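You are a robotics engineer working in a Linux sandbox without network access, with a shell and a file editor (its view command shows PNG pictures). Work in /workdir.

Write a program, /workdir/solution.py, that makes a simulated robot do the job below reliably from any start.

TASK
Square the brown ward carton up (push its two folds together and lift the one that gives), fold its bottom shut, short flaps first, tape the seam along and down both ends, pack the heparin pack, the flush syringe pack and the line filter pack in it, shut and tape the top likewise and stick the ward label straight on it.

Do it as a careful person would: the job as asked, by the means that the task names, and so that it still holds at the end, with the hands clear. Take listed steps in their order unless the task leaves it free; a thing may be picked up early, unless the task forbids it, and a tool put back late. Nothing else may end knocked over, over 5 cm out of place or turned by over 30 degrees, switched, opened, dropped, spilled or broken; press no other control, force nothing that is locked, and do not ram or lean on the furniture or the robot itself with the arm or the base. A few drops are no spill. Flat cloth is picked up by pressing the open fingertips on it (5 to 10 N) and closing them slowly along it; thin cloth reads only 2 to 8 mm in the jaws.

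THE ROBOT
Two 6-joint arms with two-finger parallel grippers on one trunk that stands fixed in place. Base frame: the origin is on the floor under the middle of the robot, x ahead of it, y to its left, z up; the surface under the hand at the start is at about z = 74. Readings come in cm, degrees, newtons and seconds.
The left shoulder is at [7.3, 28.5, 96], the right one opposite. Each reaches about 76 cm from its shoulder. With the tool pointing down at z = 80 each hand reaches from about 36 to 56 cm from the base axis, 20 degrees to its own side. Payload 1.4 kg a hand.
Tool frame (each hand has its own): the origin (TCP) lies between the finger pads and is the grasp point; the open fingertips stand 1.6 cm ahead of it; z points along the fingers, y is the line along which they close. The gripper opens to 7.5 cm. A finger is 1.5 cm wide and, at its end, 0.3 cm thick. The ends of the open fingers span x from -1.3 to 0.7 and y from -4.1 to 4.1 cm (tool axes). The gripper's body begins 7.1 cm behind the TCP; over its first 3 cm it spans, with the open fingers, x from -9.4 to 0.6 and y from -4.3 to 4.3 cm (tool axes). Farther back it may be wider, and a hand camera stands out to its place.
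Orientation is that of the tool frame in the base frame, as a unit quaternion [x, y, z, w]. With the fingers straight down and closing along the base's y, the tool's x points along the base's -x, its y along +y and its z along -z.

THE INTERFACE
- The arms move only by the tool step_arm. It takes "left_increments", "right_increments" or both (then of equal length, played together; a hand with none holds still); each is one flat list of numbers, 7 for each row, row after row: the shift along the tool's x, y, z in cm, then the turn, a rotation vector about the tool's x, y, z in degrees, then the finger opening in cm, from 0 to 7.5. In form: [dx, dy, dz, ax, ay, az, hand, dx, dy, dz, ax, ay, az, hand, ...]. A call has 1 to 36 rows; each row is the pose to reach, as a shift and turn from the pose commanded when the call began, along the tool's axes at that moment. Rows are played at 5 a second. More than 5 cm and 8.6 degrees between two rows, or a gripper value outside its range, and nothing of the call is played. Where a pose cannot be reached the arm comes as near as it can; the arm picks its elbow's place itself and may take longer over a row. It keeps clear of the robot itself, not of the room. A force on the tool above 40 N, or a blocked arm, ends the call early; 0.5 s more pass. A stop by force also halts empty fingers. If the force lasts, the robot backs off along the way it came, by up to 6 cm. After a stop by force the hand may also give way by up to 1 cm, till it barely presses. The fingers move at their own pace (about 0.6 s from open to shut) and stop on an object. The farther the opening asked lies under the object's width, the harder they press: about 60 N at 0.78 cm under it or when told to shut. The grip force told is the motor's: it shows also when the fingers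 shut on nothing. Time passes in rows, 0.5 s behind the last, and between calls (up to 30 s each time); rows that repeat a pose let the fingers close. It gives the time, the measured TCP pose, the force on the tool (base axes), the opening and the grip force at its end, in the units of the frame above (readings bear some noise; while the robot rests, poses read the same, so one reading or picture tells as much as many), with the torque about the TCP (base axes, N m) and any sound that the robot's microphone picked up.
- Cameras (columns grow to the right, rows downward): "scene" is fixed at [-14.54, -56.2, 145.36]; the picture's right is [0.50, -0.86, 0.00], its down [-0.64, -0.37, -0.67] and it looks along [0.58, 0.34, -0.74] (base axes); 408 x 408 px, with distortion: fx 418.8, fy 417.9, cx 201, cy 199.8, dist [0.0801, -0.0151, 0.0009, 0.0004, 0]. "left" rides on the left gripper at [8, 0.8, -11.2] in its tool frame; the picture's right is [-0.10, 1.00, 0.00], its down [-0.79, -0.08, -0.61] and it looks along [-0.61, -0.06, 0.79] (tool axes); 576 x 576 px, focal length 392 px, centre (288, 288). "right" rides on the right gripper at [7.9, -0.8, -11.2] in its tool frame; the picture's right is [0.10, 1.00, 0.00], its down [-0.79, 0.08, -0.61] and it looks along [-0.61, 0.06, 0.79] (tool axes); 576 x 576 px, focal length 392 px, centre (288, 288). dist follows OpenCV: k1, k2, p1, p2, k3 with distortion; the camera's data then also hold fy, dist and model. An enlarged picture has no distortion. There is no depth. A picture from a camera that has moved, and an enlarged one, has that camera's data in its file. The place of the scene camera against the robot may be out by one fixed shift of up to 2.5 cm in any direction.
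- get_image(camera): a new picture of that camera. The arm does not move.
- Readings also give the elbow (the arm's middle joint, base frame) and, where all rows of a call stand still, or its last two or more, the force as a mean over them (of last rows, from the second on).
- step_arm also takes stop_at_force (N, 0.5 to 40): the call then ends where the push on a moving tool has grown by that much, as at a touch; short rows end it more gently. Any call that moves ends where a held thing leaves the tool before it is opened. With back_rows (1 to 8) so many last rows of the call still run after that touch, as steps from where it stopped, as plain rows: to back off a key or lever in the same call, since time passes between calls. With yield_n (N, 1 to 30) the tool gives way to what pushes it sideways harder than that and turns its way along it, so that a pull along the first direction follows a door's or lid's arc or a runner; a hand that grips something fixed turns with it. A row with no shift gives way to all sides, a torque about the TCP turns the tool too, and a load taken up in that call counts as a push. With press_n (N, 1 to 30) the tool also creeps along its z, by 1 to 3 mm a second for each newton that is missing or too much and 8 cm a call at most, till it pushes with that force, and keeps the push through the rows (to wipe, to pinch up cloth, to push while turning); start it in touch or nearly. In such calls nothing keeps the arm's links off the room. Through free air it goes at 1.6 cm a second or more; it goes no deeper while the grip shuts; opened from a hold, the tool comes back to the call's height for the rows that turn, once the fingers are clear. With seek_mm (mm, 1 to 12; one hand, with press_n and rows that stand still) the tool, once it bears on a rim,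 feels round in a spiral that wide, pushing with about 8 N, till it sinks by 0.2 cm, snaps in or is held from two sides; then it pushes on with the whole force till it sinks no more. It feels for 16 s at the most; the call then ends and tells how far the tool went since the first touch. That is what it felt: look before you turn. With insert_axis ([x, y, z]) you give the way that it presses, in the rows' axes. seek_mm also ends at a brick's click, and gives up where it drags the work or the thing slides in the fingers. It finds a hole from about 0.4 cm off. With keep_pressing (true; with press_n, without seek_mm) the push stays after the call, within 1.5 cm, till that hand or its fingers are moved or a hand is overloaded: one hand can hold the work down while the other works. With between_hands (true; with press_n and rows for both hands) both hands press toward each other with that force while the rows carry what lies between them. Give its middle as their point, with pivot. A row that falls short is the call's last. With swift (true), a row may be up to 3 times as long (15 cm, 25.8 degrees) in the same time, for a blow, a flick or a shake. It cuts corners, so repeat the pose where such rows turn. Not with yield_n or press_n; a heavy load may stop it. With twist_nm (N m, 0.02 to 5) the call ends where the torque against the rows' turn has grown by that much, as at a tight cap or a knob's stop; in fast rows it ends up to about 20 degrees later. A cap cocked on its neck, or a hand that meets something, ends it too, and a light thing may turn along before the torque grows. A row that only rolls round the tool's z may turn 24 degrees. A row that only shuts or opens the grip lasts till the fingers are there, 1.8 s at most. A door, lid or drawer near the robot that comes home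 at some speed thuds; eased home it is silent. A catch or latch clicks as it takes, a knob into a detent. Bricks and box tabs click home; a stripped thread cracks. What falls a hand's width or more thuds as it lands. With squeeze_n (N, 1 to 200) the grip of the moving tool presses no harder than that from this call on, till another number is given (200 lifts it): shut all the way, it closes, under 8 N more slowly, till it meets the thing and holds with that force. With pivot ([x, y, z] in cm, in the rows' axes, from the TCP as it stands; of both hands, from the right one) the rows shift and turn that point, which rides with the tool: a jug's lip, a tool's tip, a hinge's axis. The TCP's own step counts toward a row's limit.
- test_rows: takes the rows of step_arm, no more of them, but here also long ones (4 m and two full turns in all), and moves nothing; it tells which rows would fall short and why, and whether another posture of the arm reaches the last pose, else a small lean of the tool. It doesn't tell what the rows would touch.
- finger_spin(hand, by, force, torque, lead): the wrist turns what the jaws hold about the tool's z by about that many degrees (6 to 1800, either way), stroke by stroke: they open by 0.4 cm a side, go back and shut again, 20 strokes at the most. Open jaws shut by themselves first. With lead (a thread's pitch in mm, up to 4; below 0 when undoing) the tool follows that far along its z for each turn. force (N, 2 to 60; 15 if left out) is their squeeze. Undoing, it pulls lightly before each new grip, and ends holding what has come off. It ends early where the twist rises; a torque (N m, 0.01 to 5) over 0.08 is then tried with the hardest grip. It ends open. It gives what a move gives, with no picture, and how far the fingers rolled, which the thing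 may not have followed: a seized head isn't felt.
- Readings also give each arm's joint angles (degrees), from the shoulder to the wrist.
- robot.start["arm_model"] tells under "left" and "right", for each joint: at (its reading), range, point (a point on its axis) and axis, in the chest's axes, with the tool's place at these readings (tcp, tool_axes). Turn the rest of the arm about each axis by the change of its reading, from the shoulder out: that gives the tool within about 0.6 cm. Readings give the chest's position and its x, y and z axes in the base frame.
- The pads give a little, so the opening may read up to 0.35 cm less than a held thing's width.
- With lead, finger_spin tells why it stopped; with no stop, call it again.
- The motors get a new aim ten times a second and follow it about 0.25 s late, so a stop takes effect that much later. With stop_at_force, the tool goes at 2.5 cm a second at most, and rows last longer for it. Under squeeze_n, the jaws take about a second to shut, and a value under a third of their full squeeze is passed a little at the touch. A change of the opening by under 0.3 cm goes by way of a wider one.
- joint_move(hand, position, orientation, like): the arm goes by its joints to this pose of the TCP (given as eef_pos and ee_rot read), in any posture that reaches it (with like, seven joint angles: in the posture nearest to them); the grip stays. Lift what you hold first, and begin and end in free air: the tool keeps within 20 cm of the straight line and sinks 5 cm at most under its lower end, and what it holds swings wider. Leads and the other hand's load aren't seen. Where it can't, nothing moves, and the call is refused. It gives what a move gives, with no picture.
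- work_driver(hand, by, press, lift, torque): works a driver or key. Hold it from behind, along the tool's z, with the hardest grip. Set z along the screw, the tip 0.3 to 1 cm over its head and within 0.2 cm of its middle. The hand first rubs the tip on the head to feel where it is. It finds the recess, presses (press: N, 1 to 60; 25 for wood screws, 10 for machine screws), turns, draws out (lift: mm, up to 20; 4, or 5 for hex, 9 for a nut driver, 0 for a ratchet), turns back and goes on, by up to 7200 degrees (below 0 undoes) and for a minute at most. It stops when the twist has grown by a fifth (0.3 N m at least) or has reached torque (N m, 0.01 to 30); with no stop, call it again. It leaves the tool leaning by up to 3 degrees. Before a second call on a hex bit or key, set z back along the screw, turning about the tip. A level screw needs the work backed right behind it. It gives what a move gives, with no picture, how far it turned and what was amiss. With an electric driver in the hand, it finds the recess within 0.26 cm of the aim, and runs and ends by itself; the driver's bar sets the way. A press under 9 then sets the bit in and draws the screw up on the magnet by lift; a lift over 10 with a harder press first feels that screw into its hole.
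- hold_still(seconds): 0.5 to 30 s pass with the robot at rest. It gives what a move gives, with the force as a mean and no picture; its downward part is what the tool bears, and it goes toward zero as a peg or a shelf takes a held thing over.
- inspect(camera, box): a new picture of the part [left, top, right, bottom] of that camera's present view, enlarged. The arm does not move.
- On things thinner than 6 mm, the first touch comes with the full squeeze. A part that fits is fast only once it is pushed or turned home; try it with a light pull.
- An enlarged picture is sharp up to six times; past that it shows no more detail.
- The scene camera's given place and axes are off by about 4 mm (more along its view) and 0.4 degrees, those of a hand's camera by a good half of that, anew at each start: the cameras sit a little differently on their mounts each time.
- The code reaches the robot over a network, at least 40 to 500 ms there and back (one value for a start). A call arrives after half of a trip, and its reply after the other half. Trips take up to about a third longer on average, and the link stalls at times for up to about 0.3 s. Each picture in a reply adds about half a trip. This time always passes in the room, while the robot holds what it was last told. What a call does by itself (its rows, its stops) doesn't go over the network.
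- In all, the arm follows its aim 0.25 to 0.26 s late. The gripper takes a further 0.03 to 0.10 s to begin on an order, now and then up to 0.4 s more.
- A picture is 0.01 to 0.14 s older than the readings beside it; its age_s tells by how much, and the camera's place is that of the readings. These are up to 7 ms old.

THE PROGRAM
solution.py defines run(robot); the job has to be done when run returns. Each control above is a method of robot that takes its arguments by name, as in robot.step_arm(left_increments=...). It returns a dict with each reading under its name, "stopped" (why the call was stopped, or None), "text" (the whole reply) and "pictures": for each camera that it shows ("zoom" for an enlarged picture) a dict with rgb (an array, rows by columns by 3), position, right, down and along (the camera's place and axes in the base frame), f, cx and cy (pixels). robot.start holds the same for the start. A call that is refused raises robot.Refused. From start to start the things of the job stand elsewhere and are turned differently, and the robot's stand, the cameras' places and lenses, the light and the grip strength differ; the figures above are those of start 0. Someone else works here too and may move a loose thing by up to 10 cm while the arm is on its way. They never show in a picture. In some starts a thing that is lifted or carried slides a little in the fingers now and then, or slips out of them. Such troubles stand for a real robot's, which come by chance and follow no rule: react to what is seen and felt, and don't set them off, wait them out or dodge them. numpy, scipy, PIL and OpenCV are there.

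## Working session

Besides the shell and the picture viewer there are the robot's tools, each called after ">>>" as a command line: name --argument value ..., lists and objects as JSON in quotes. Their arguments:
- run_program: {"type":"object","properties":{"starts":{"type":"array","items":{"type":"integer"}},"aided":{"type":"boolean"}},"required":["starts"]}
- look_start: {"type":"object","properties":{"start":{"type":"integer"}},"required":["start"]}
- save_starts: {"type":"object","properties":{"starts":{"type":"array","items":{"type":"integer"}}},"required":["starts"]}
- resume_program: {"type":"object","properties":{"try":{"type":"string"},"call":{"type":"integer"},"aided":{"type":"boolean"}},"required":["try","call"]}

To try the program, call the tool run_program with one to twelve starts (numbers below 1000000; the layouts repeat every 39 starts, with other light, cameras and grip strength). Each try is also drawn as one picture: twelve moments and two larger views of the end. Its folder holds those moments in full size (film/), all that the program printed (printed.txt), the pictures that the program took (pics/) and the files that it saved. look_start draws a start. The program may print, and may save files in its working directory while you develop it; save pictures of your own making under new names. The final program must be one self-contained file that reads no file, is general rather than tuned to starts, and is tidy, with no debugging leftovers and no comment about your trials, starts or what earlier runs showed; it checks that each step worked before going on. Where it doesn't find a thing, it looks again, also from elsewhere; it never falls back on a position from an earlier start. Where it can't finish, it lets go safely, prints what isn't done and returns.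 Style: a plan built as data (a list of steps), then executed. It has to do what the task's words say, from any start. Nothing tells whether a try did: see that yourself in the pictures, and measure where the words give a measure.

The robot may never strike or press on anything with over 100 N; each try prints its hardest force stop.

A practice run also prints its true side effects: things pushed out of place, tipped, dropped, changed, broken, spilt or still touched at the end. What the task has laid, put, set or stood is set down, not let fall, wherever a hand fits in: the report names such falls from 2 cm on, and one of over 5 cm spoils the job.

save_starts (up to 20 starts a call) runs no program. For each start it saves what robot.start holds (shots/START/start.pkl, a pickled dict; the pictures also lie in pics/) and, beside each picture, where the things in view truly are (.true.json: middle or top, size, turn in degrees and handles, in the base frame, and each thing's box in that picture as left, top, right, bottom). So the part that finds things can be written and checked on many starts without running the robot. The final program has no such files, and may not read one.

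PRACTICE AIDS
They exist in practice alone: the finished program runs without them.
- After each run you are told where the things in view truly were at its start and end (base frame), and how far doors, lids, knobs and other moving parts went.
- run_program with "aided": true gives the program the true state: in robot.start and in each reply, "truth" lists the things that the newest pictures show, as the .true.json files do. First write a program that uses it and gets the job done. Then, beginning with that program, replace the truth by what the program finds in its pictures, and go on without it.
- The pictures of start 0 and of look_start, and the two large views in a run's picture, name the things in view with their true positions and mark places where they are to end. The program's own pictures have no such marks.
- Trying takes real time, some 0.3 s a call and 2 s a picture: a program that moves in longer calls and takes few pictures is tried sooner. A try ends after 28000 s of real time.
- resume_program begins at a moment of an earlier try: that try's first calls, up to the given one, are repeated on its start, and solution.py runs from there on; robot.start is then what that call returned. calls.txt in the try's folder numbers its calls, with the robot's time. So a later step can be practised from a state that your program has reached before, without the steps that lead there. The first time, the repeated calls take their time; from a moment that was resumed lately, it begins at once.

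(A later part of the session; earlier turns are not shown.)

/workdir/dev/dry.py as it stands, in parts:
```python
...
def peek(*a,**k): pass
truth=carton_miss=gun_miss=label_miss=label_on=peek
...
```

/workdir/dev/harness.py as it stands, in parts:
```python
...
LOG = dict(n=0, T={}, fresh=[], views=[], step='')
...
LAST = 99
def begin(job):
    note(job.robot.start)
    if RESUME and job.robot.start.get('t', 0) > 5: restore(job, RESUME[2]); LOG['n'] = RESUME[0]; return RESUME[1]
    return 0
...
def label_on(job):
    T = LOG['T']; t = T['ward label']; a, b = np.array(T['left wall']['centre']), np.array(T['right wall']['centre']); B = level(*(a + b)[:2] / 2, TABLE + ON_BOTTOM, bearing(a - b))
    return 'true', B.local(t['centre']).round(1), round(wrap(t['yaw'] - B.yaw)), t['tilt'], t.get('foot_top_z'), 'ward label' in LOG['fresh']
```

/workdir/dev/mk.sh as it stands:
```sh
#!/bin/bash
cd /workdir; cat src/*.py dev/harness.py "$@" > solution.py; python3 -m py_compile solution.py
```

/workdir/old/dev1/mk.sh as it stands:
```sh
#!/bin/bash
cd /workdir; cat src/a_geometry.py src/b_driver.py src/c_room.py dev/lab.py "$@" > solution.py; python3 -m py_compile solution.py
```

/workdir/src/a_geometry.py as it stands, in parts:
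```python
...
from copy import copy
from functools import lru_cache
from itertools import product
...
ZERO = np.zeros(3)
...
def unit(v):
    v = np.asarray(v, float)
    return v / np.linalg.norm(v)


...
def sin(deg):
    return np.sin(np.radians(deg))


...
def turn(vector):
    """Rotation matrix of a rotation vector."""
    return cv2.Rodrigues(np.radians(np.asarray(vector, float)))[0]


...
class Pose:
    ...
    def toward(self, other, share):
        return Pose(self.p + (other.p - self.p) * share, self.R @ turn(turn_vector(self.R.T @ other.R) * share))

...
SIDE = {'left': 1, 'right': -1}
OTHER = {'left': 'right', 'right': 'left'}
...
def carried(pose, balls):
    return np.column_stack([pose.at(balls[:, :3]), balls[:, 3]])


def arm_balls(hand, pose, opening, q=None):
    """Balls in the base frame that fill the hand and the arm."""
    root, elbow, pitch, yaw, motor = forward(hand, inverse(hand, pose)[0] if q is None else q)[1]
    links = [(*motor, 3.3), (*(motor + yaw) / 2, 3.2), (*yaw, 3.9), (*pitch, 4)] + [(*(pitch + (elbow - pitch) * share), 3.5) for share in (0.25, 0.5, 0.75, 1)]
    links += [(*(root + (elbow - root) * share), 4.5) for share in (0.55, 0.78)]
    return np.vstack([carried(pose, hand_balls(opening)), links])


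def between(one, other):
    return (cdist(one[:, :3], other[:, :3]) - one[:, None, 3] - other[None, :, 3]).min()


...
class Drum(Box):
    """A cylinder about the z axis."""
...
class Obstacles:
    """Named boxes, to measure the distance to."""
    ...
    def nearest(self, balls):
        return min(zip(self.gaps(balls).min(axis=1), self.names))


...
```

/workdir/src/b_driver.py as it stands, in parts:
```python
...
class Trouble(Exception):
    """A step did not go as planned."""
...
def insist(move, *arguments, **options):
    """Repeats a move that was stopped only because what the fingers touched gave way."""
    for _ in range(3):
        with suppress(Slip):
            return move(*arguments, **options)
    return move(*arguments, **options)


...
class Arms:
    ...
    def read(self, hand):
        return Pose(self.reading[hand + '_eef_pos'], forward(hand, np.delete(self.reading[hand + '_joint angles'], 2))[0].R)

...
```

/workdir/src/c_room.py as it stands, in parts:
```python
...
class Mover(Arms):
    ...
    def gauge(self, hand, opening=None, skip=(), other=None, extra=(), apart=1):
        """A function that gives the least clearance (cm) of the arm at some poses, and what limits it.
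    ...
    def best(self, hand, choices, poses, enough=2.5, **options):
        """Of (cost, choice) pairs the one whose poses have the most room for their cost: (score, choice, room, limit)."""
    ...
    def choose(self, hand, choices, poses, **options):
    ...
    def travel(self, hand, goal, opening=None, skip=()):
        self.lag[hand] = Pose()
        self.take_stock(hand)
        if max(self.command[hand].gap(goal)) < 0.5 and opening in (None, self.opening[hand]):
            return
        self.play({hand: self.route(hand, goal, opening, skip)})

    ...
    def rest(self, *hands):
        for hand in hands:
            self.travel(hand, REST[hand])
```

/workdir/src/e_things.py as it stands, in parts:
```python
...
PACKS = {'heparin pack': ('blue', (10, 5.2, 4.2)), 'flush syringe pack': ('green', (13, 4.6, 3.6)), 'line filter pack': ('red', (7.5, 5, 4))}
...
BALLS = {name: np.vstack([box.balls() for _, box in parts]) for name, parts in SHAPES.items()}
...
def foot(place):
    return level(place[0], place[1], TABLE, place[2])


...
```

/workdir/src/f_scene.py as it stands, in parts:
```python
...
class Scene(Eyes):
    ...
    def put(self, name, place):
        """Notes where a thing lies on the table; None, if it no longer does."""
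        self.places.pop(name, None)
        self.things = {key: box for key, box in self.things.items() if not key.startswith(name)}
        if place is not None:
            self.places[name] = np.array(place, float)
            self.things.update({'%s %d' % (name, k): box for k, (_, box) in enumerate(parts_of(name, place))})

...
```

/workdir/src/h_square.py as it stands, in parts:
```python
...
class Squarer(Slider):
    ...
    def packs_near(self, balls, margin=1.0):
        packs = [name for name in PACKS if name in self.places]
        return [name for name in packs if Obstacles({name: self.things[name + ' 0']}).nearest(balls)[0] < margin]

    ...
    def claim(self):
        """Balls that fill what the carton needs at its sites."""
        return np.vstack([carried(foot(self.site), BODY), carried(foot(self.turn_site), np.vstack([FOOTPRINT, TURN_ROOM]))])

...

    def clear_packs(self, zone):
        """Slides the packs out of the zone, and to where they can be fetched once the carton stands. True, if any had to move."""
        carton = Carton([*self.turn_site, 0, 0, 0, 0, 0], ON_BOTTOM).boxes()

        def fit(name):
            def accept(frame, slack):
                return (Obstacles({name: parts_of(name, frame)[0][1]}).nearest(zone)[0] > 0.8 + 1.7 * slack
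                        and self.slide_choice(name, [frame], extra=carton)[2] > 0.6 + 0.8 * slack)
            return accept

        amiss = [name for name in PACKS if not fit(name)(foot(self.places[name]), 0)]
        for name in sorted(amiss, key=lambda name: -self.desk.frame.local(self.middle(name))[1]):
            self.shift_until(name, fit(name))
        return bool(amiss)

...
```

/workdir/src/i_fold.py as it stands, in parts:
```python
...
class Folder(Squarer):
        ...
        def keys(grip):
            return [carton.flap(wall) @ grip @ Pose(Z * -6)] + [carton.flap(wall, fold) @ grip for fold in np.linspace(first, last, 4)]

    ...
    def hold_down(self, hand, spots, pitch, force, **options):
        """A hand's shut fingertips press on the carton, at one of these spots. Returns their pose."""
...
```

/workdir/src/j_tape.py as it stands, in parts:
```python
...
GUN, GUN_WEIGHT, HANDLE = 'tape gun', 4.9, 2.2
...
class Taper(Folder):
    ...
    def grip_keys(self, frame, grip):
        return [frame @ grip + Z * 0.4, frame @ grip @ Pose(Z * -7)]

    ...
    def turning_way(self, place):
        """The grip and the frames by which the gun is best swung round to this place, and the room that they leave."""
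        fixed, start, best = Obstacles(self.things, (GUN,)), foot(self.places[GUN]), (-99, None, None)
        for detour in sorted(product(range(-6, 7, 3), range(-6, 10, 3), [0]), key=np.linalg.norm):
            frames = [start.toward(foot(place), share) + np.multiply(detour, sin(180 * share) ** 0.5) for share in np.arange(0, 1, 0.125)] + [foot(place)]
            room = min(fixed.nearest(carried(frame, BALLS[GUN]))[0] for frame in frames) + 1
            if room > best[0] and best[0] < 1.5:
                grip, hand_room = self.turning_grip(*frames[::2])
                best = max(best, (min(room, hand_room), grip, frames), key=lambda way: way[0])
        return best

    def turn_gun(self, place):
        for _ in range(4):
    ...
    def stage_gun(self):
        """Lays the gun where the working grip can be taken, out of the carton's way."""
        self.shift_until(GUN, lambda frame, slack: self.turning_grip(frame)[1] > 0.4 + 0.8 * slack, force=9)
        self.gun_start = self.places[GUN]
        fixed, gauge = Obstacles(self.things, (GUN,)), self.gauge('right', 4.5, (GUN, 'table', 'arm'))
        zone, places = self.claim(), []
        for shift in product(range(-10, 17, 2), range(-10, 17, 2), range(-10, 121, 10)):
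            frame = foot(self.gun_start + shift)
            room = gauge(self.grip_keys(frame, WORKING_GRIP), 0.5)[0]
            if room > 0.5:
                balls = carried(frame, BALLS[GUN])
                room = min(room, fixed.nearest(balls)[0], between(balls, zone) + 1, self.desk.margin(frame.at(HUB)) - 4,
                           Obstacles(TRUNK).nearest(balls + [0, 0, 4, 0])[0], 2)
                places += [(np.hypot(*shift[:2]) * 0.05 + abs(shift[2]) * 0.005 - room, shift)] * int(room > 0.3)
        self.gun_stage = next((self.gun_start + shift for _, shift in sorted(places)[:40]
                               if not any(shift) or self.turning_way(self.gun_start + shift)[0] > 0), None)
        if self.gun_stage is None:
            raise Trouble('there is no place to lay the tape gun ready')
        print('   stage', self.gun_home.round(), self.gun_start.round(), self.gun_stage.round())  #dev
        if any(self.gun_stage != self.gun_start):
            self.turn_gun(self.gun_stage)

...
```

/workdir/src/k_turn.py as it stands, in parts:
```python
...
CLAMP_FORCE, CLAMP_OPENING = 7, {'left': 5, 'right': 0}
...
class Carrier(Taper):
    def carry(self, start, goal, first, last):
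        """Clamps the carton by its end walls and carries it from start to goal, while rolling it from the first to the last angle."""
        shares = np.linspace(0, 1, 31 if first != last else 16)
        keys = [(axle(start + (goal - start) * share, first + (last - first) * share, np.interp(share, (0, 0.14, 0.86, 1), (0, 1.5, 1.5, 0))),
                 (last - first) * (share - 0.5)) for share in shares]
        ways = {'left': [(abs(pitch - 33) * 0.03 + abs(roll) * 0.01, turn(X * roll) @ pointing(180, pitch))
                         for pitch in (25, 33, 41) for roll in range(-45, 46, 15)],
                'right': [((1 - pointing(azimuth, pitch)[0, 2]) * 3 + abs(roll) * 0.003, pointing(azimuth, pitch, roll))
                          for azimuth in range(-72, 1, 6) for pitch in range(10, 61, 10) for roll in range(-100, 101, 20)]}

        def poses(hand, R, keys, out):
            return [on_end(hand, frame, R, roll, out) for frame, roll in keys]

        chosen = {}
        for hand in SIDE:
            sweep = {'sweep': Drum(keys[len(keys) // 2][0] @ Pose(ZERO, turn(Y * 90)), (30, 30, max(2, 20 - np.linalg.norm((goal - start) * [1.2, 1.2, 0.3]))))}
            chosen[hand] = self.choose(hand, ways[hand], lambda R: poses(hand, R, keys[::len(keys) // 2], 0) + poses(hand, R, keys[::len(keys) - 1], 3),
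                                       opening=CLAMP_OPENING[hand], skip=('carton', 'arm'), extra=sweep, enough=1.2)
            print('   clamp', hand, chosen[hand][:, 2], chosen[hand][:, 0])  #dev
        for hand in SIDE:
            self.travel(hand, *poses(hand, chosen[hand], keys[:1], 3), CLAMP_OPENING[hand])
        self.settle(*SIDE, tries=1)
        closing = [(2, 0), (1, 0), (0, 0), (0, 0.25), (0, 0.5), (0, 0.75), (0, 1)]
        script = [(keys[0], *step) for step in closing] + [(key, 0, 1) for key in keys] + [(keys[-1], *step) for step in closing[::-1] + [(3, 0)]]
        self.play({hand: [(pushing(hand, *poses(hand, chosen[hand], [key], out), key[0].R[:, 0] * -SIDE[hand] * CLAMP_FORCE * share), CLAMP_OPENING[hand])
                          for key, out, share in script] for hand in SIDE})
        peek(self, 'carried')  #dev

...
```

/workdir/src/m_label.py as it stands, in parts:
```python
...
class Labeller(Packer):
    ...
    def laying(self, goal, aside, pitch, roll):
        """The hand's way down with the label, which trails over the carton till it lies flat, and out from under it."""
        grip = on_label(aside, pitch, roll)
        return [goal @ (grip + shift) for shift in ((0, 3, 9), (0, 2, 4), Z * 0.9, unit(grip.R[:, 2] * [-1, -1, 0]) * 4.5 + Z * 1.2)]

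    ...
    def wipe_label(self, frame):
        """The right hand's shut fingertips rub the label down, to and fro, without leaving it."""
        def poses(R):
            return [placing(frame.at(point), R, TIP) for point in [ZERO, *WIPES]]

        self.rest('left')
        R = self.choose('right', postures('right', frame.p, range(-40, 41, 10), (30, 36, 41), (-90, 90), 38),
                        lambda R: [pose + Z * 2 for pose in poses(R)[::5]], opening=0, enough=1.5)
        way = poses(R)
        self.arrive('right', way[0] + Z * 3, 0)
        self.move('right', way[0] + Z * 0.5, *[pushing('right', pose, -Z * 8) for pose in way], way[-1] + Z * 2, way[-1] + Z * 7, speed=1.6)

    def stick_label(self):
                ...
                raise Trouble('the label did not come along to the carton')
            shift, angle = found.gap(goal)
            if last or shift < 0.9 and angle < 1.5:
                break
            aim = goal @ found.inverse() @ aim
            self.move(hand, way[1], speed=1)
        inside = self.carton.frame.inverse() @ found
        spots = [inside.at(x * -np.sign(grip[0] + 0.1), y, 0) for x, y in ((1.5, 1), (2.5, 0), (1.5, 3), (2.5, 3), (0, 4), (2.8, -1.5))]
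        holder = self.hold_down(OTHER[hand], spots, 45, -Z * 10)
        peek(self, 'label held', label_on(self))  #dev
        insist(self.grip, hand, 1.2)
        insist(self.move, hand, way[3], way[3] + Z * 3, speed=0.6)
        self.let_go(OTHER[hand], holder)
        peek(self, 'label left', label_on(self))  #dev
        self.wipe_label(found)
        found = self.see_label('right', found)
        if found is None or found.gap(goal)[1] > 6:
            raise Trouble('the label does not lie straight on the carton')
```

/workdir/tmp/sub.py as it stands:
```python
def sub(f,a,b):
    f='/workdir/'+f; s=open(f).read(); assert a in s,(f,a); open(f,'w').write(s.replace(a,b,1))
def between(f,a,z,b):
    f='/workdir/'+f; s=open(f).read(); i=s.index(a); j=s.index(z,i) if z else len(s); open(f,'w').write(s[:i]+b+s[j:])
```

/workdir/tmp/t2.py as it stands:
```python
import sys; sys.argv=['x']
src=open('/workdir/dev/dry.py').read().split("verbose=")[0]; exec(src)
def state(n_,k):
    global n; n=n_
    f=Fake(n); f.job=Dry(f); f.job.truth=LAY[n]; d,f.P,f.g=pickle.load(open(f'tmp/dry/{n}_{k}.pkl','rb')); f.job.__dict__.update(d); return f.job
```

```bash
cd /workdir; export OMP_NUM_THREADS=1 OPENBLAS_NUM_THREADS=1; cat > tmp/t3.py <<'E'
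exec(open('/workdir/tmp/t2.py').read())
j=state(13,2)
try: j.stage_gun()
except Trouble: pass
fixed= Obstacles(j.things, (GUN,))
for s in [(10,8,100),(8,6,90)]:
    room,grip,frames=j.turning_way(j.gun_start+s)
    for fr in frames: print(fr.p[:2],round(fr.yaw),fixed.nearest(carried(fr,BALLS[GUN])),j.gauge('right',5,(GUN,'table','arm'))(j.grip_keys(fr,grip)))
    for x in range(20,36,3): print(x,[round(j.turning_way.__func__((j.put(GUN,(x,y,-43)),j)[1],j.gun_start+s)[0],1) for y in range(-52,-36,3)])
    j.put(GUN,j.gun_start)
E
python3 tmp/t3.py
```

```text
   slide tape gun right [ 18.3 -40.9] [ 22.8 -49.9] 0 room 1.8
[ 22.8 -49.9] -43 (np.float64(2.3012519669532856), 'leaflet') (np.float64(1.3423349551284272), 'crossbar')
[ 22.19 -45.19] -30 (np.float64(2.4902282462878667), 'leaflet') (np.float64(-0.5005255255542385), 'crossbar')
[ 22.78 -42.85] -18 (np.float64(-1.5608302907206626), 'leaflet') (np.float64(-0.30657765011694815), 'crossbar')
[ 23.67 -41.13] -5 (np.float64(-0.3582604674259826), 'leaflet') (np.float64(-0.2482818759283238), 'crossbar')
[ 24.8 -39.9] 7 (np.float64(0.9919667164253554), 'leaflet') (np.float64(0.6277515443259937), 'crossbar')
[ 26.17 -39.13] 20 (np.float64(2.450551233510814), 'leaflet') (np.float64(2.07711360913682), 'crossbar')
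[ 27.78 -38.85] 32 (np.float64(3.905411032448611), 'leaflet') (np.float64(3.567468776961455), 'crossbar')
[ 29.69 -39.19] 45 (np.float64(2.903414965574288), 'carton far wall') (np.float64(5.889998752959169), 'right base')
[ 32.8 -41.9] 57 (np.float64(3.8066545873559217), 'leaflet') (np.float64(2.2991702595583225), 'leaflet')
20 [np.float64(-1.5), np.float64(-0.4), np.float64(-0.9), np.float64(-1.9), np.float64(-3.8), np.float64(-4.0)]
23 [np.float64(-0.3), np.float64(-0.3), np.float64(0.3), np.float64(-1.6), np.float64(-2.0), np.float64(-2.0)]
26 [np.float64(-0.3), np.float64(-0.1), np.float64(-0.2), np.float64(0.2), np.float64(0.5), np.float64(0.5)]
29 [np.float64(-1.5), np.float64(-1.2), np.float64(-0.9), np.float64(-0.5), np.float64(-1.3), np.float64(-0.3)]
32 [np.float64(-3.5), np.float64(-3.3), np.float64(-2.7), np.float64(-2.6), np.float64(-3.3), np.float64(-2.3)]
35 [np.float64(-5.6), np.float64(-5.3), np.float64(-4.7), np.float64(-4.7), np.float64(-5.4), np.float64(-4.4)]
[ 22.8 -49.9] -43 (np.float64(2.3012519669532856), 'leaflet') (np.float64(1.3492614572365875), 'crossbar')
[ 21.94 -45.44] -32 (np.float64(2.8033067454292677), 'leaflet') (np.float64(-0.31840402866513673), 'crossbar')
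[ 22.28 -43.35] -21 (np.float64(-0.9890856828554326), 'leaflet') (np.float64(-0.31840402866513673), 'crossbar')
[ 22.92 -41.88] -9 (np.float64(-0.6131974871801524), 'leaflet') (np.float64(-0.31840402866513673), 'crossbar')
[ 23.8 -40.9] 2 (np.float64(0.4179835070718749), 'leaflet') (np.float64(-0.28629683841432163), 'crossbar')
[ 24.92 -40.38] 13 (np.float64(1.4725556290788984), 'leaflet') (np.float64(0.7554536857942763), 'crossbar')
[ 26.28 -40.35] 24 (np.float64(2.47107868817037), 'leaflet') (np.float64(2.3123260655587328), 'crossbar')
[ 27.94 -40.94] 36 (np.float64(2.89883463853331), 'other work') (np.float64(4.4094177990972385), 'crossbar')
[ 30.8 -43.9] 47 (np.float64(1.8787115409129573), 'leaflet') (np.float64(1.7091146121304837), 'leaflet')
20 [np.float64(-1.5), np.float64(-0.5), np.float64(-0.9), np.float64(-1.9), np.float64(-3.8), np.float64(-4.0)]
23 [np.float64(-0.3), np.float64(-0.3), np.float64(-0.3), np.float64(-1.6), np.float64(-2.0), np.float64(-2.0)]
26 [np.float64(-0.8), np.float64(-0.3), np.float64(-0.3), np.float64(0.3), np.float64(0.5), np.float64(0.5)]
29 [np.float64(-1.5), np.float64(-1.2), np.float64(-0.7), np.float64(-0.5), np.float64(-1.3), np.float64(-0.3)]
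32 [np.float64(-3.5), np.float64(-3.3), np.float64(-2.7), np.float64(-2.6), np.float64(-3.3), np.float64(-2.3)]
35 [np.float64(-5.6), np.float64(-5.3), np.float64(-4.7), np.float64(-4.7), np.float64(-5.4), np.float64(-4.4)]
```

```bash
cd /workdir; cat > tmp/e1.py <<'E'
from sub import *
f='src/j_tape.py'
between(f,"        for detour in sorted(product(range(-6, 7, 3)","            room = min(fixed.nearest(carried(frame, BALLS[GUN]))",'''        shift = np.r_[(place - self.places[GUN])[:2], 0]
        for delay, detour in product((1, 2, 0.5), sorted(product(range(-6, 7, 3), range(-6, 10, 3), [0]), key=np.linalg.norm)):
            frames = [Pose(start.p + shift * share + np.multiply(detour, abs(sin(180 * share)) ** 0.5), start.toward(foot(place), share ** delay).R)
                      for share in np.linspace(0, 1, 9)]
''')
sub(f,"            if room > best[0] and best[0] < 1.5:\n","            if room > best[0]:\n")
sub(f,'''key=lambda way: way[0])
        return best''','''key=lambda way: way[0])
            if best[0] > 1.5:
                break
        return best''')
f='src/h_square.py'
sub(f,"amiss = [name for name in PACKS if not fit","amiss = [name for name in PACKS if name in self.places and not fit")
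f='src/k_turn.py'
between(f,"        chosen = {}\n","        for hand in SIDE:\n            self.travel(",'''        def samples(hand, R):
            return poses(hand, R, keys[::len(keys) // 2], 0) + poses(hand, R, keys[::len(keys) - 1], 3)

        def clamps(*skip):
            sweep = Drum(keys[len(keys) // 2][0] @ Pose(ZERO, turn(Y * 90)), (30, 30, max(2, 20 - np.linalg.norm((goal - start) * [1.2, 1.2, 0.3]))))
            return {hand: self.choose(hand, ways[hand], partial(samples, hand), opening=CLAMP_OPENING[hand], skip=('carton', 'arm', *skip),
                                      extra={'sweep': sweep}, enough=1.2) for hand in SIDE}

        try:
            chosen = clamps()
        except Trouble:
            zone = [arm_balls(hand, pose, CLAMP_OPENING[hand]) for hand, R in clamps('pack').items() for pose in samples(hand, R)]
            self.clear_packs(np.vstack(zone + [self.claim()]))
            chosen = clamps()
''')
sub('src/a_geometry.py',"import lru_cache","import lru_cache, partial")
f='src/m_label.py'
sub(f,"holder = self.hold_down(OTHER[hand], spots, 45, -Z * 10)","holder = self.hold_down(OTHER[hand], spots, 45, -Z * 10, other=np.vstack([arm_balls(hand, pose, 1.2) for pose in (*way[2:], way[3] + Z * 3)]))")
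E
PYTHONPATH=tmp python3 tmp/e1.py; dev/mk.sh dev/r1.py
export OMP_NUM_THREADS=1 OPENBLAS_NUM_THREADS=1
(SHOW=stage python3 dev/dry.py 13 33 4 > tmp/d1.txt 2>&1 &) ; FROM=15 SHOW='label way,hold' python3 dev/dry.py 2 7 8 11 18 23 24 26 27 28 29 30 34 35 36 > tmp/d2.txt 2>&1; sleep 100; cat tmp/d1.txt tmp/d2.txt | sed 's/run_gun[^|]*|//g;s/roll:[^|]*|//g' | cut -c1-420
```

```text
13 [ 38.  -16.5 124. ] 52 0 44s 3 TROUBLE 2 stage_gun there is no place to lay the tape gun ready [] 
33 [ 39.5 -21.  124. ] 193 6 19s 3 stage [ 17. -57. -45.] [ 17. -57. -45.] [ 19. -53. -15.]|TROUBLE 6 turn_over no hand gets at the line filter pack ['carry:2018', 'clear_packs:1441', 'shift_until:1308', 'slide:1278'] roll:32 r arm -0.4
4 [ 38. -18. 124.] 452 26 33s 4 stage [ 13. -50. -58.] [ 13. -53. -58.] [ 17. -51.  -8.] take:1754 r crossbar -1.7|turn_gun:1804 r crossbar -1.7|lay:1772 r crossbar -2.0|grip:414 r crossbar -1.0
2 [ 41. -24. 124.] 34 4 2s 0 label way right ((30, 15, -90), 15) [0.  2.8 0.6] 90.0 0.7|hold [-1.   1.3  0.6] [-0.66  0.4  -0.64] (np.float64(1.153557521937301), 'carton inner flap') hold_down:1702 l arm -0.0|grip:414 r arm -0.5|insist:275 r arm -0.0
7 [ 41. -24. 124.] 25 4 2s 0 label way right ((40, 30, -90), 15) [0.  2.8 0.6] 90.0 0.7|hold [-1.   1.3  0.6] [-0.71  0.28 -0.64] (np.float64(1.153557521937301), 'carton inner flap') hold_down:1702 l arm -0.0|grip:414 r arm -0.4|insist:275 r arm -0.0
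8 [ 39.5 -22.5 124. ] 34 8 8s 0 label way right ((20, 15, -90), 15) [0.  2.8 0.6] 90.0 0.7|hold [-1.   1.3  0.6] [-0.57  0.51 -0.64] (np.float64(1.153557521937301), 'carton inner flap') grip:414 r arm -0.3|wipe_label:2278 r reach -0.1|turn_gun:1804 r crossbar -1.7|lay:1772 r crossbar -1.7|grip:414 r crossbar -1.0
11 [ 41. -24. 124.] 34 3 7s 0 label way right ((30, 15, -90), 15) [0.  2.8 0.6] 90.0 0.7|hold [-1.   1.3  0.6] [-0.66  0.4  -0.64] (np.float64(1.153557521937301), 'carton inner flap') hold_down:1702 l arm -0.0|grip:414 r arm -0.4|turn_gun:1804 r crossbar -1.7|lay:1772 r crossbar -2.0|grip:414 r crossbar -1.0
18 [ 41. -24. 124.] 25 2 2s 0 label way left ((-10, 15, 90), 15) [0.  2.8 0.6] 90.0 0.7|hold [-1.   4.3  0.6] [-0.26 -0.59 -0.77] (np.float64(1.1782088886237856), 'carton inner flap') 
23 [ 41. -24. 124.] 34 4 2s 0 label way right ((30, 15, -90), 15) [0.  2.8 0.6] 90.0 0.7|hold [-1.   1.3  0.6] [-0.66  0.4  -0.64] (np.float64(1.153557521937301), 'carton inner flap') grip:414 r arm -0.4
24 [ 41. -24. 124.] 34 3 2s 0 label way right ((20, 30, -90), 15) [0.  2.8 0.6] 90.0 0.7|hold [0.  0.3 0.6] [-0.58  0.5  -0.64] (np.float64(1.153557521937301), 'carton inner flap') grip:414 r arm -0.0
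26 [ 41. -24. 124.] 34 4 2s 0 label way right ((50, 15, -90), 24) [ 0.  -2.8  0.6] 90.0 1.0|hold [-1.  -4.3  0.6] [-0.71  0.28 -0.64] (np.float64(1.1535575219373013), 'carton outer flap') grip:414 r arm -0.2
27 [ 41. -24. 124.] 34 4 2s 0 label way right ((40, 22, -90), 15) [0.  2.8 0.6] 90.0 0.7|hold [-1.   1.3  0.6] [-0.71  0.28 -0.64] (np.float64(1.153557521937301), 'carton inner flap') hold_down:1702 l arm -0.0|grip:414 r arm -0.5|insist:275 r arm -0.0
28 [ 39.5 -24.  124. ] 34 5 2s 0 label way right ((40, 15, -90), 15) [ 0.  -2.8  0.6] 90.0 0.7|hold [-1.  -4.3  0.6] [-0.71  0.29 -0.64] (np.float64(1.1535575219373013), 'carton outer flap') grip:414 r arm -0.3
29 [ 41. -24. 124.] 12 3 3s 0 label way right ((10, 15, -90), 15) [ 0.  -2.8  0.6] 90.0 0.7|TROUBLE 15 stick_label no room for the left hand (arm) ['hold_down:1698', 'choose:536'] 
30 [ 39.5 -18.  124. ] 34 1 6s 0 label way left ((-40, 15, -90), 15) [ 0.  -2.8  0.6] 90.0 0.9|hold [-1.  -1.3  0.6] [-0.16 -0.62 -0.77] (np.float64(1.1782088886237854), 'carton outer flap') turn_gun:1804 r crossbar -1.7|lay:1772 r crossbar -2.0|grip:414 r crossbar -1.0
34 [ 41. -24. 124.] 34 1 2s 0 label way left ((-30, 15, 90), 15) [ 0.  -2.8  0.6] 90.0 0.7|hold [-1.  -1.3  0.6] [-0.26 -0.59 -0.77] (np.float64(1.1782088886237854), 'carton outer flap') 
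35 [ 39.5 -22.5 124. ] 34 1 2s 0 label way left ((-30, 15, -90), 15) [ 0.  -2.8  0.6] 90.0 0.9|hold [-1.  -1.3  0.6] [-0.23 -0.6  -0.77] (np.float64(1.1782088886237854), 'carton outer flap') 
36 [ 41. -24. 124.] 25 1 2s 0 label way left ((-10, 15, -90), 15) [ 0.  -2.8  0.6] 90.0 0.7|hold [-1.  -1.3  0.6] [-0.26 -0.59 -0.77] (np.float64(1.1782088886237854), 'carton outer flap') 
```

```bash
cd /workdir; cat > tmp/e1.py <<'E'
from sub import *
f='src/h_square.py'
sub(f,"    def clear_packs(self, zone):","    def clear_packs(self, zone, names=PACKS):")
sub(f,"amiss = [name for name in PACKS if name in self.places and not fit","amiss = [name for name in names if not fit")
f='src/k_turn.py'
between(f,"            zone = [arm_balls","            chosen = clamps()\n        for",'''            zone = np.vstack([arm_balls(hand, pose, CLAMP_OPENING[hand]) for hand, R in clamps('pack').items() for pose in samples(hand, R)])
            self.clear_packs(np.vstack([zone, self.claim()]), self.packs_near(zone))
''')
f='src/m_label.py'
sub(f,"unit(grip.R[:, 2] * [-1, -1, 0]) * 4.5 + Z * 1.2)]","unit(grip.R[:, 2] * [-1, -1, 0]) * 2.4 + (0, -1.4, 1.2))]")
sub(f,"for pose in (*way[2:], way[3] + Z * 3)]))","for pose in way[2:]]))")
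sub(f,"insist(self.move, hand, way[3], way[3] + Z * 3, speed=0.6)","insist(self.move, hand, way[3], speed=0.6)")
sub(f,'''        self.rest('left')
        R = self.choose(''','''        R = self.choose(''')
sub(f,'''        peek(self, 'label left', label_on(self))  #dev
''','''        peek(self, 'label left', label_on(self))  #dev
        self.rest(*{'left': ('right', 'left'), 'right': ('left',)}[hand])
''')
E
PYTHONPATH=tmp python3 tmp/e1.py; dev/mk.sh dev/r1.py
export OMP_NUM_THREADS=1 OPENBLAS_NUM_THREADS=1
cat > tmp/t3.py <<'E'
exec(open('/workdir/tmp/t2.py').read())
j=state(13,2)
try: j.stage_gun()
except Trouble: pass
fixed= Obstacles(j.things, (GUN,))
for s in [(10,8,100),(8,6,90)]:
    room,grip,frames=j.turning_way(j.gun_start+s); print(room,grip.p,grip.R[:,2])
    for fr in frames: print(fr.p[:2],round(fr.yaw),fixed.nearest(carried(fr,BALLS[GUN])),j.gauge('right',5,(GUN,'table','arm'))(j.grip_keys(fr,grip)))
print(j.truth['carton leaflet'])
E
(python3 tmp/t3.py > tmp/d1.txt; FROM=6 SHOW=slide python3 dev/dry.py 33 >> tmp/d1.txt 2>&1 &) ; FROM=15 SHOW='label way,hold' python3 dev/dry.py 2 8 24 28 29 30 > tmp/d2.txt 2>&1; sleep 15; cat tmp/d1.txt tmp/d2.txt | sed 's/run_gun[^|]*|//g;s/roll:[^|]*|//g;s/np.float64//g' | cut -c1-420
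```

```text
   slide tape gun right [ 18.3 -40.9] [ 22.8 -49.9] 0 room 1.8
-0.23908091130962153 [-6.   -1.75  2.9 ] [-0.17  0.   -0.98]
[ 22.8 -49.9] -43 ((2.3012519669532856), 'leaflet') ((1.3423349551284272), 'crossbar')
[ 24.05 -43.33] -41 ((2.2061742459091125), 'leaflet') ((-1.313973422261892), 'crossbar')
[ 25.3  -40.33] -37 ((-1.0318544587582152), 'leaflet') ((-0.23908091130962153), 'crossbar')
[ 26.55 -38.25] -29 ((-1.1550276318757209), 'leaflet') ((0.7778620854420772), 'right base')
[ 27.8 -36.9] -18 ((-1.068988224378155), 'leaflet') ((1.3861838050657074), 'right base')
[ 29.05 -36.25] -4 ((-0.6791087610205657), 'leaflet') ((2.6176559032062947), 'right base')
[ 30.3  -36.33] 13 ((0.477812700071522), 'leaflet') ((2.794678163241592), 'crossbar')
[ 31.55 -37.33] 34 ((1.026833657532197), 'carton inner wall') ((3.796077349836206), 'carton inner wall')
[ 32.8 -41.9] 57 ((3.8066546194858337), 'leaflet') ((2.2991703245720485), 'leaflet')
-0.31840402866513673 [-6.   -1.75  2.9 ] [-0.34  0.   -0.94]
[ 22.8 -49.9] -43 ((2.3012519669532856), 'leaflet') ((1.3492614572365875), 'crossbar')
[ 21.94 -45.44] -32 ((2.8033067454292677), 'leaflet') ((-0.31840402866513673), 'crossbar')
[ 22.28 -43.35] -21 ((-0.9890856828554326), 'leaflet') ((-0.31840402866513673), 'crossbar')
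[ 22.92 -41.88] -9 ((-0.6131974871801524), 'leaflet') ((-0.31840402866513673), 'crossbar')
[ 23.8 -40.9] 2 ((0.4179835070718749), 'leaflet') ((-0.28629683841432163), 'crossbar')
[ 24.92 -40.38] 13 ((1.4725556290788984), 'leaflet') ((0.7554536857942763), 'crossbar')
[ 26.28 -40.35] 24 ((2.47107868817037), 'leaflet') ((2.3123260655587328), 'crossbar')
[ 27.94 -40.94] 36 ((2.89883463853331), 'other work') ((4.4094177990972385), 'crossbar')
[ 30.8 -43.9] 47 ((1.8787116066966647), 'leaflet') ((1.7091146806364987), 'leaflet')
{'name': 'carton leaflet', 'centre': [55.1, -43.4, 87.3], 'size': [42.0, 19.3, 26.5], 'yaw': -134.0, 'tilt': 0, 'foot_top_z': [74.0, 100.5], 'box': [0, 347, 65, 531]}
33 [ 39.5 -21.  124. ] 275 10 30s 3 slide heparin pack left [42.9 -0.4] [48.9  8.6] 0 room 3.7|slide heparin pack left [48.9  8.6] [48.9  7.1] 0 room 4.4|[-0.02  0.    0.  ]  [-0.02  0.    0.  ]  [-0.02  0.    0.  ]   slide flush syringe pack left [59.4 -0.2] [56.4 -1.7] 0 room 3.4 take:1754 r reach -0.2|take:1754 r reach -0.0|wipe_label:2277 r reach -0.1, r right base -0.0
2 [ 41. -24. 124.] 34 4 5s 0 label way right ((30, 15, -90), 15) [0.  2.8 0.6] 90.0 0.7|hold [-1.   1.3  0.6] [-0.66  0.4  -0.64] ((1.153557521937301), 'carton inner flap') hold_down:1702 l arm -0.0|grip:414 r arm -0.5|insist:275 r arm -0.1
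8 [ 39.5 -22.5 124. ] 34 6 9s 0 label way right ((20, 15, -90), 15) [0.  2.8 0.6] 90.0 0.7|hold [-1.   1.3  0.6] [-0.57  0.51 -0.64] ((1.153557521937301), 'carton inner flap') grip:414 r arm -0.3|wipe_label:2277 r reach -0.1|turn_gun:1804 r crossbar -1.7|lay:1772 r crossbar -1.7|grip:414 r crossbar -1.0
24 [ 41. -24. 124.] 34 3 3s 0 label way right ((20, 30, -90), 15) [0.  2.8 0.6] 90.0 0.7|hold [0.  0.3 0.6] [-0.58  0.5  -0.64] ((1.153557521937301), 'carton inner flap') grip:414 r arm -0.0
28 [ 39.5 -24.  124. ] 34 5 2s 0 label way right ((40, 15, -90), 15) [ 0.  -2.8  0.6] 90.0 0.7|hold [-1.  -4.3  0.6] [-0.71  0.29 -0.64] ((1.1535575219373013), 'carton outer flap') grip:414 r arm -0.3
29 [ 41. -24. 124.] 25 8 3s 0 label way right ((10, 15, -90), 15) [ 0.  -2.8  0.6] 90.0 0.7|hold [ 1.5 -5.6  0.6] [-0.58  0.5  -0.64] ((0.5462819058267343), 'arm') hold_down:1702 l arm -1.0|grip:414 r arm -1.3|insist:275 r arm -1.1|let_go:1706 l arm -0.6
30 [ 39.5 -18.  124. ] 35 1 8s 0 label way left ((-40, 15, -90), 15) [ 0.  -2.8  0.6] 90.0 0.9|hold [-1.  -1.3  0.6] [-0.16 -0.62 -0.77] ((1.1782088886237854), 'carton outer flap') turn_gun:1804 r crossbar -1.7|lay:1772 r crossbar -2.0|grip:414 r crossbar -1.0
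```

```bash
cd /workdir; cat > tmp/e1.py <<'E'
from sub import *
f='src/j_tape.py'
between(f,"        self.gun_stage = next((self","        print('   stage'",'''        best = -0.5, None
        for _, shift in sorted(places)[:40]:
            best = max(best, (self.turning_way(self.gun_start + shift)[0] if any(shift) else 2, shift), key=lambda pair: pair[0])
            if best[0] > 0:
                break
        if best[1] is None:
            raise Trouble('there is no place to lay the tape gun ready')
        self.gun_stage = self.gun_start + best[1]
''')
f='dev/harness.py'
sub(f,'''def begin(job):
''','''import builtins
def begin(job):
    global print
    file = open('log.txt', 'w')
    def print(*a, **k):
        builtins.print(*a, **k, file=file, flush=True)
        if str(a[0]).startswith(('Trouble', 'Not done', 'The carton')): builtins.print(LOG['n'], str(a[0])[:150])
''')
E
PYTHONPATH=tmp python3 tmp/e1.py; dev/mk.sh dev/r1.py; export OMP_NUM_THREADS=1 OPENBLAS_NUM_THREADS=1
(SHOW=stage python3 dev/dry.py 13 > tmp/d1.txt 2>&1 &) ; timeout 400 python3 dev/dry.py -r -v 2 > tmp/d2.txt 2>&1;  cat tmp/d1.txt | cut -c1-400; tail -12 tmp/d2.txt | cut -c1-250
```

```text
   carton [ 41.8 -23.8 125.6  -7.   90.   50.   90.   50. ] 178 0.67 None
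   carton [ 41.8 -23.8 125.4  -7.   90.   90.   90.   90. ] 128 1.0 None
   tape #..............#..##. ...................
   take tape gun 0.0
   gun in hand [ 1.2 -0.4  0.   0.   0.   0. ] [ 1.31 -0.11 -0.07  0.03  0.05 -0.32] [0.89 0.38 0.38 1.46 1.51 1.48] 34 0.83 [0.01 0.05 0.16] None
   hold [ 3.  -5.7  0.6] [-0.71  0.29 -0.64] (np.float64(1.749471955467537), 'arm')
   carton [ 41.9 -23.8 125.7  -7.   90.   90.   90.   90. ] 244 0.87 None
   carton [ 41.9 -23.8 125.7  -7.   90.   50.   90.   50. ] 177 0.67 None
   carton [ 41.9 -23.8 125.5  -7.   90.   90.   90.   90. ] 128 1.0 None
   tape #..............#..##. ...................
TROUBLE 5 tape the tape does not lie along the seam and down the ends []
2 [ 41. -24. 124.] 276 6 39s 0  run_gun:1934 l arm -0.6|run_gun:1941 r arm -1.6
```

>>> run_program --starts '[0,1,2,3,4,5,6,7,8,9,10,22]' --aided true

```text
start 0: the program ran to its end; ended at 711 s after 339 calls; force stops 0; side effects: none; picture: runs/092_start0/film.png
truly, at the start (base frame, cm): brown ward carton middle [37.5, -28.8, 74.2], turned -164.0 degrees; heparin pack middle [34.0, 0.5, 76.1], turned -114.0 degrees; brown ward carton inside top [36.2, -24.3, 81.8], turned -164.0 degrees; flush syringe pack middle [45.1, -2.9, 75.8], turned 50.0 degrees; line filter pack middle [53.1, -7.5, 76.0], turned -124.0 degrees; ward label middle [61.2, -15.2, 81.5], turned -102.0 degrees; brown ward carton back wall middle [23.1, -32.9, 75.1], turned to 178.0 degrees (shut 90.0, open 0.0); brown ward carton left wall middle [40.9, -27.8, 74.8], turned to 2.0 degrees (shut 90.0, open 0.0); brown ward carton back top flap middle [25.6, -41.7, 75.1], turned to 0.0 degrees (shut 90.0, open 0.0); brown ward carton back bottom flap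 middle [20.6, -24.1, 75.1], turned to 0.0 degrees (shut 90.0, open 0.0); brown ward carton front top flap middle [40.0, -37.6, 74.2], turned to 0.0 degrees (shut 90.0, open 0.0); brown ward carton left top flap middle [43.3, -36.2, 74.8], turned to 0.0 degrees (shut 90.0, open 0.0); brown ward carton front bottom flap middle [35.0, -20.0, 74.2], turned to 0.0 degrees (shut 90.0, open 0.0); brown ward carton left bottom flap middle [38.5, -19.4, 74.8], turned to 0.0 degrees (shut 90.0, open 0.0); brown ward carton right top flap middle [22.1, -42.3, 74.4], turned to -0.0 degrees (shut 90.0, open 0.0); brown ward carton right bottom flap middle [17.3, -25.5, 74.4], turned to -0.0 degrees (shut 90.0, open 0.0)
truly, at the end (base frame, cm): brown ward carton middle [39.6, -36.3, 86.9], turned -40.0 degrees; brown ward carton inside top [44.5, -30.4, 91.6], turned -40.0 degrees; flush syringe pack middle [45.1, -2.9, 75.8], turned 50.0 degrees; line filter pack middle [53.1, -7.5, 76.0], turned -124.0 degrees; ward label middle [61.2, -15.2, 81.5], turned -102.0 degrees; red tape gun middle [3.5, -61.3, 76.9], turned -35.0 degrees; brown ward carton front bottom flap middle [42.0, -33.3, 92.2], turned to 90.3 degrees (shut 90.0, open 0.0); brown ward carton left bottom flap middle [38.9, -25.8, 91.8], turned to 90.6 degrees (shut 90.0, open 0.0); brown ward carton left wall middle [36.1, -23.3, 86.9], turned to 88.6 degrees (shut 90.0, open 0.0); brown ward carton front top flap middle [39.7, -36.2, 77.8], turned to 1.4 degrees (shut 90.0, open 0.0); brown ward carton left top flap middle [36.1, -23.3, 78.2], turned to -0.0 degrees (shut 90.0, open 0.0); green band vial middle [-1.4, -73.6, 77.5], turned -125.0 degrees; brown ward carton back bottom flap middle [47.2,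 -27.6, 92.2], turned to 90.4 degrees (shut 90.0, open 0.0); carton leaflet middle [53.3, -52.2, 87.3], turned -132.0 degrees; brown ward carton back wall middle [49.7, -24.7, 86.9], turned to 91.4 degrees (shut 90.0, open 0.0)
truly, parts that move: brown ward carton back wall turns from 90 (shut) to 0 (open) degrees: 178 at the start, 45 to 178 on the way, 91.4 at the end; brown ward carton left wall turns from 90 (shut) to 0 (open) degrees: 2 at the start, 2 to 135 on the way, 88.6 at the end; brown ward carton back top flap turns from 90 (shut) to 0 (open) degrees: 0 at the start, -0.8 to 2.7 on the way, 0.8 at the end; brown ward carton back bottom flap turns from 90 (shut) to 0 (open) degrees: 0 at the start, -1.5 to 90.4 on the way, 90.4 at the end; brown ward carton front top flap turns from 90 (shut) to 0 (open) degrees: 0 at the start, -2.7 to 3.5 on the way, 1.4 at the end; brown ward carton left top flap turns from 90 (shut) to 0 (open) degrees: 0 at the start, -0.1 to 0.4 on the way, -0 at the end; brown ward carton front bottom flap turns from 90 (shut) to 0 (open) degrees: 0 at the start, 0 to 90.4 on the way, 90.3 at the end; brown ward carton left bottom flap turns from 90 (shut) to 0 (open) degrees: 0 at the start, -46 to 147.4 on the way, 90.6 at the end
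239 Trouble while trying to tape the bottom: left hand out of reach, approached as far as the arm can: row 9 (row 9: the arm would meet the other arm; sho
331 Trouble while trying to tape the bottom: no room for the right hand (reach)
337 Trouble while trying to tape the bottom: no room for the right hand (reach)
339 Not done: tape the bottom; turn the carton over; find a place for packing; pack the heparin pack; pack the flush syringe pack; pack the line filter pa

start 1: the program ran to its end; ended at 1521 s after 696 calls; force stops 0; side effects: none; picture: runs/092_start1/film.png
truly, at the start (base frame, cm): brown ward carton middle [43.0, -26.1, 74.2], turned -142.0 degrees; heparin pack middle [46.0, -3.5, 76.1], turned 29.0 degrees; brown ward carton inside top [40.1, -22.3, 81.8], turned -142.0 degrees; flush syringe pack middle [58.2, -8.7, 75.8], turned -10.0 degrees; line filter pack middle [66.9, -1.1, 76.0], turned 161.0 degrees; ward label middle [74.9, -19.0, 81.5], turned -150.0 degrees; brown ward carton back bottom flap middle [25.5, -28.0, 75.1], turned to 0.0 degrees (shut 90.0, open 0.0); brown ward carton back wall middle [31.1, -35.2, 75.1], turned to 178.0 degrees (shut 90.0, open 0.0); brown ward carton right bottom flap middle [23.0, -30.4, 74.4], turned to -0.0 degrees (shut 90.0, open 0.0); brown ward carton right wall middle [28.3, -37.4, 74.4], turned to 2.0 degrees (shut 90.0, open 0.0); brown ward carton front bottom flap middle [37.4, -18.8, 74.2], turned to 0.0 degrees (shut 90.0, open 0.0); brown ward carton left bottom flap middle [40.5, -17.0, 74.8], turned to 0.0 degrees (shut 90.0, open 0.0); brown ward carton back top flap middle [36.7, -42.5, 75.1], turned to 0.0 degrees (shut 90.0, open 0.0); brown ward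 carton left wall middle [45.8, -23.9, 74.8], turned to 2.0 degrees (shut 90.0, open 0.0); brown ward carton right top flap middle [33.7, -44.3, 74.4], turned to -0.0 degrees (shut 90.0, open 0.0); brown ward carton front top flap middle [48.6, -33.3, 74.2], turned to 0.0 degrees (shut 90.0, open 0.0)
truly, at the end (base frame, cm): brown ward carton middle [46.8, -19.4, 79.5], turned -60.0 degrees; ward label middle [42.5, -21.8, 85.0], turned -149.0 degrees; red tape gun middle [15.3, -57.6, 76.9], turned -16.0 degrees; brown ward carton back wall middle [33.5, -27.1, 79.5], turned to 90.5 degrees (shut 90.0, open 0.0); brown ward carton back top flap middle [36.8, -25.2, 84.8], turned to 89.8 degrees (shut 90.0, open 0.0); brown ward carton right top flap middle [43.8, -29.7, 84.4], turned to 89.9 degrees (shut 90.0, open 0.0); yellow band vial middle [-1.8, -66.1, 77.5], turned -105.0 degrees; blue band vial middle [3.7, -71.6, 77.5], turned -165.0 degrees; red band vial middle [-7.3, -60.6, 77.5], turned -145.0 degrees; brown ward carton right wall middle [45.7, -33.0, 79.5], turned to 89.5 degrees (shut 90.0, open 0.0); green band vial middle [9.2, -77.1, 77.5], turned -125.0 degrees; brown ward carton left top flap middle [36.5, -16.9, 84.4], turned to 89.9 degrees (shut 90.0, open 0.0); brown ward carton left wall middle [34.6, -13.6, 79.5], turned to 89.5 degrees (shut 90.0, open 0.0); brown ward carton front top flap middle [43.5, -21.3, 84.8], turned to 90.2 degrees (shut 90.0, open 0.0); carton leaflet middle [56.6, -58.0, 87.3], turned -132.0 degrees
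truly, parts that move: brown ward carton back bottom flap turns from 90 (shut) to 0 (open) degrees: 0 at the start, 0 to 90.4 on the way, 89.9 at the end; brown ward carton back wall turns from 90 (shut) to 0 (open) degrees: 178 at the start, 45 to 178 on the way, 90.5 at the end; brown ward carton right bottom flap turns from 90 (shut) to 0 (open) degrees: -0 at the start, -0.3 to 154.2 on the way, 89.7 at the end; brown ward carton right wall turns from 90 (shut) to 0 (open) degrees: 2 at the start, 2 to 135 on the way, 89.5 at the end; brown ward carton front bottom flap turns from 90 (shut) to 0 (open) degrees: 0 at the start, 0 to 90.4 on the way, 90.1 at the end; brown ward carton left bottom flap turns from 90 (shut) to 0 (open) degrees: 0 at the start, -45.1 to 150.5 on the way, 89.9 at the end; brown ward carton back top flap turns from 90 (shut) to 0 (open) degrees: 0 at the start, -0.6 to 90.4 on the way, 89.8 at the end; brown ward carton left wall turns from 90 (shut) to 0 (open) degrees: 2 at the start, 2 to 135 on the way, 89.5 at the end
696 The carton is packed, taped and labelled.

start 2: the program ran to its end; ended at 1497 s after 698 calls; force stops 0; side effects: none; picture: runs/092_start2/film.png
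truly, at the start (base frame, cm): heparin pack middle [48.9, 7.8, 76.1], turned 30.0 degrees; brown ward carton inside top [32.9, -17.3, 81.8], turned -135.0 degrees; flush syringe pack middle [65.5, -4.2, 75.8], turned 54.0 degrees; line filter pack middle [64.4, -23.5, 76.0], turned -12.0 degrees; ward label middle [70.1, -10.7, 81.5], turned -135.0 degrees; brown ward carton back wall middle [25.6, -31.2, 75.1], turned to 178.0 degrees (shut 90.0, open 0.0); brown ward carton back bottom flap middle [19.1, -24.8, 75.1], turned to 0.0 degrees (shut 90.0, open 0.0); brown ward carton left wall middle [38.7, -18.2, 74.8], turned to 2.0 degrees (shut 90.0, open 0.0); brown ward carton back top flap middle [32.1, -37.7, 75.1], turned to 0.0 degrees (shut 90.0, open 0.0); brown ward carton front bottom flap middle [29.7, -14.2, 74.2], turned to 0.0 degrees (shut 90.0, open 0.0); brown ward carton left bottom flap middle [32.5, -12.0, 74.8], turned to 0.0 degrees (shut 90.0, open 0.0); brown ward carton front top flap middle [42.7, -27.1, 74.2], turned to 0.0 degrees (shut 90.0, open 0.0); brown ward carton left top flap middle [44.9, -24.3, 74.8], turned to 0.0 degrees (shut 90.0, open 0.0); red tape gun middle [9.5, -52.1, 76.9], turned -35.0 degrees; carton leaflet middle [59.1, -54.1, 87.3], turned -135.0 degrees
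truly, at the end (base frame, cm): brown ward carton middle [48.5, -20.0, 79.5], turned -60.0 degrees; ward label middle [39.2, -24.9, 85.0], turned -154.0 degrees; red tape gun middle [10.4, -51.0, 76.9], turned -35.0 degrees; brown ward carton back wall middle [35.3, -27.8, 79.5], turned to 90.2 degrees (shut 90.0, open 0.0); brown ward carton back top flap middle [38.5, -25.8, 84.8], turned to 90.1 degrees (shut 90.0, open 0.0); blue band vial middle [0.2, -68.1, 77.5], turned -165.0 degrees; yellow band vial middle [-5.3, -62.6, 77.5], turned -105.0 degrees; green band vial middle [5.7, -73.6, 77.5], turned -125.0 degrees; brown ward carton right top flap middle [45.6, -30.2, 84.4], turned to 89.9 degrees (shut 90.0, open 0.0); red band vial middle [-10.8, -57.1, 77.5], turned -145.0 degrees; brown ward carton right wall middle [47.5, -33.5, 79.5], turned to 89.8 degrees (shut 90.0, open 0.0); brown ward carton left top flap middle [38.2, -17.5, 84.4], turned to 89.9 degrees (shut 90.0, open 0.0); brown ward carton left wall middle [36.2, -14.2, 79.5], turned to 89.8 degrees (shut 90.0, open 0.0); brown ward carton front top flap middle [45.2, -21.9, 84.8], turned to 90.2 degrees (shut 90.0, open 0.0)
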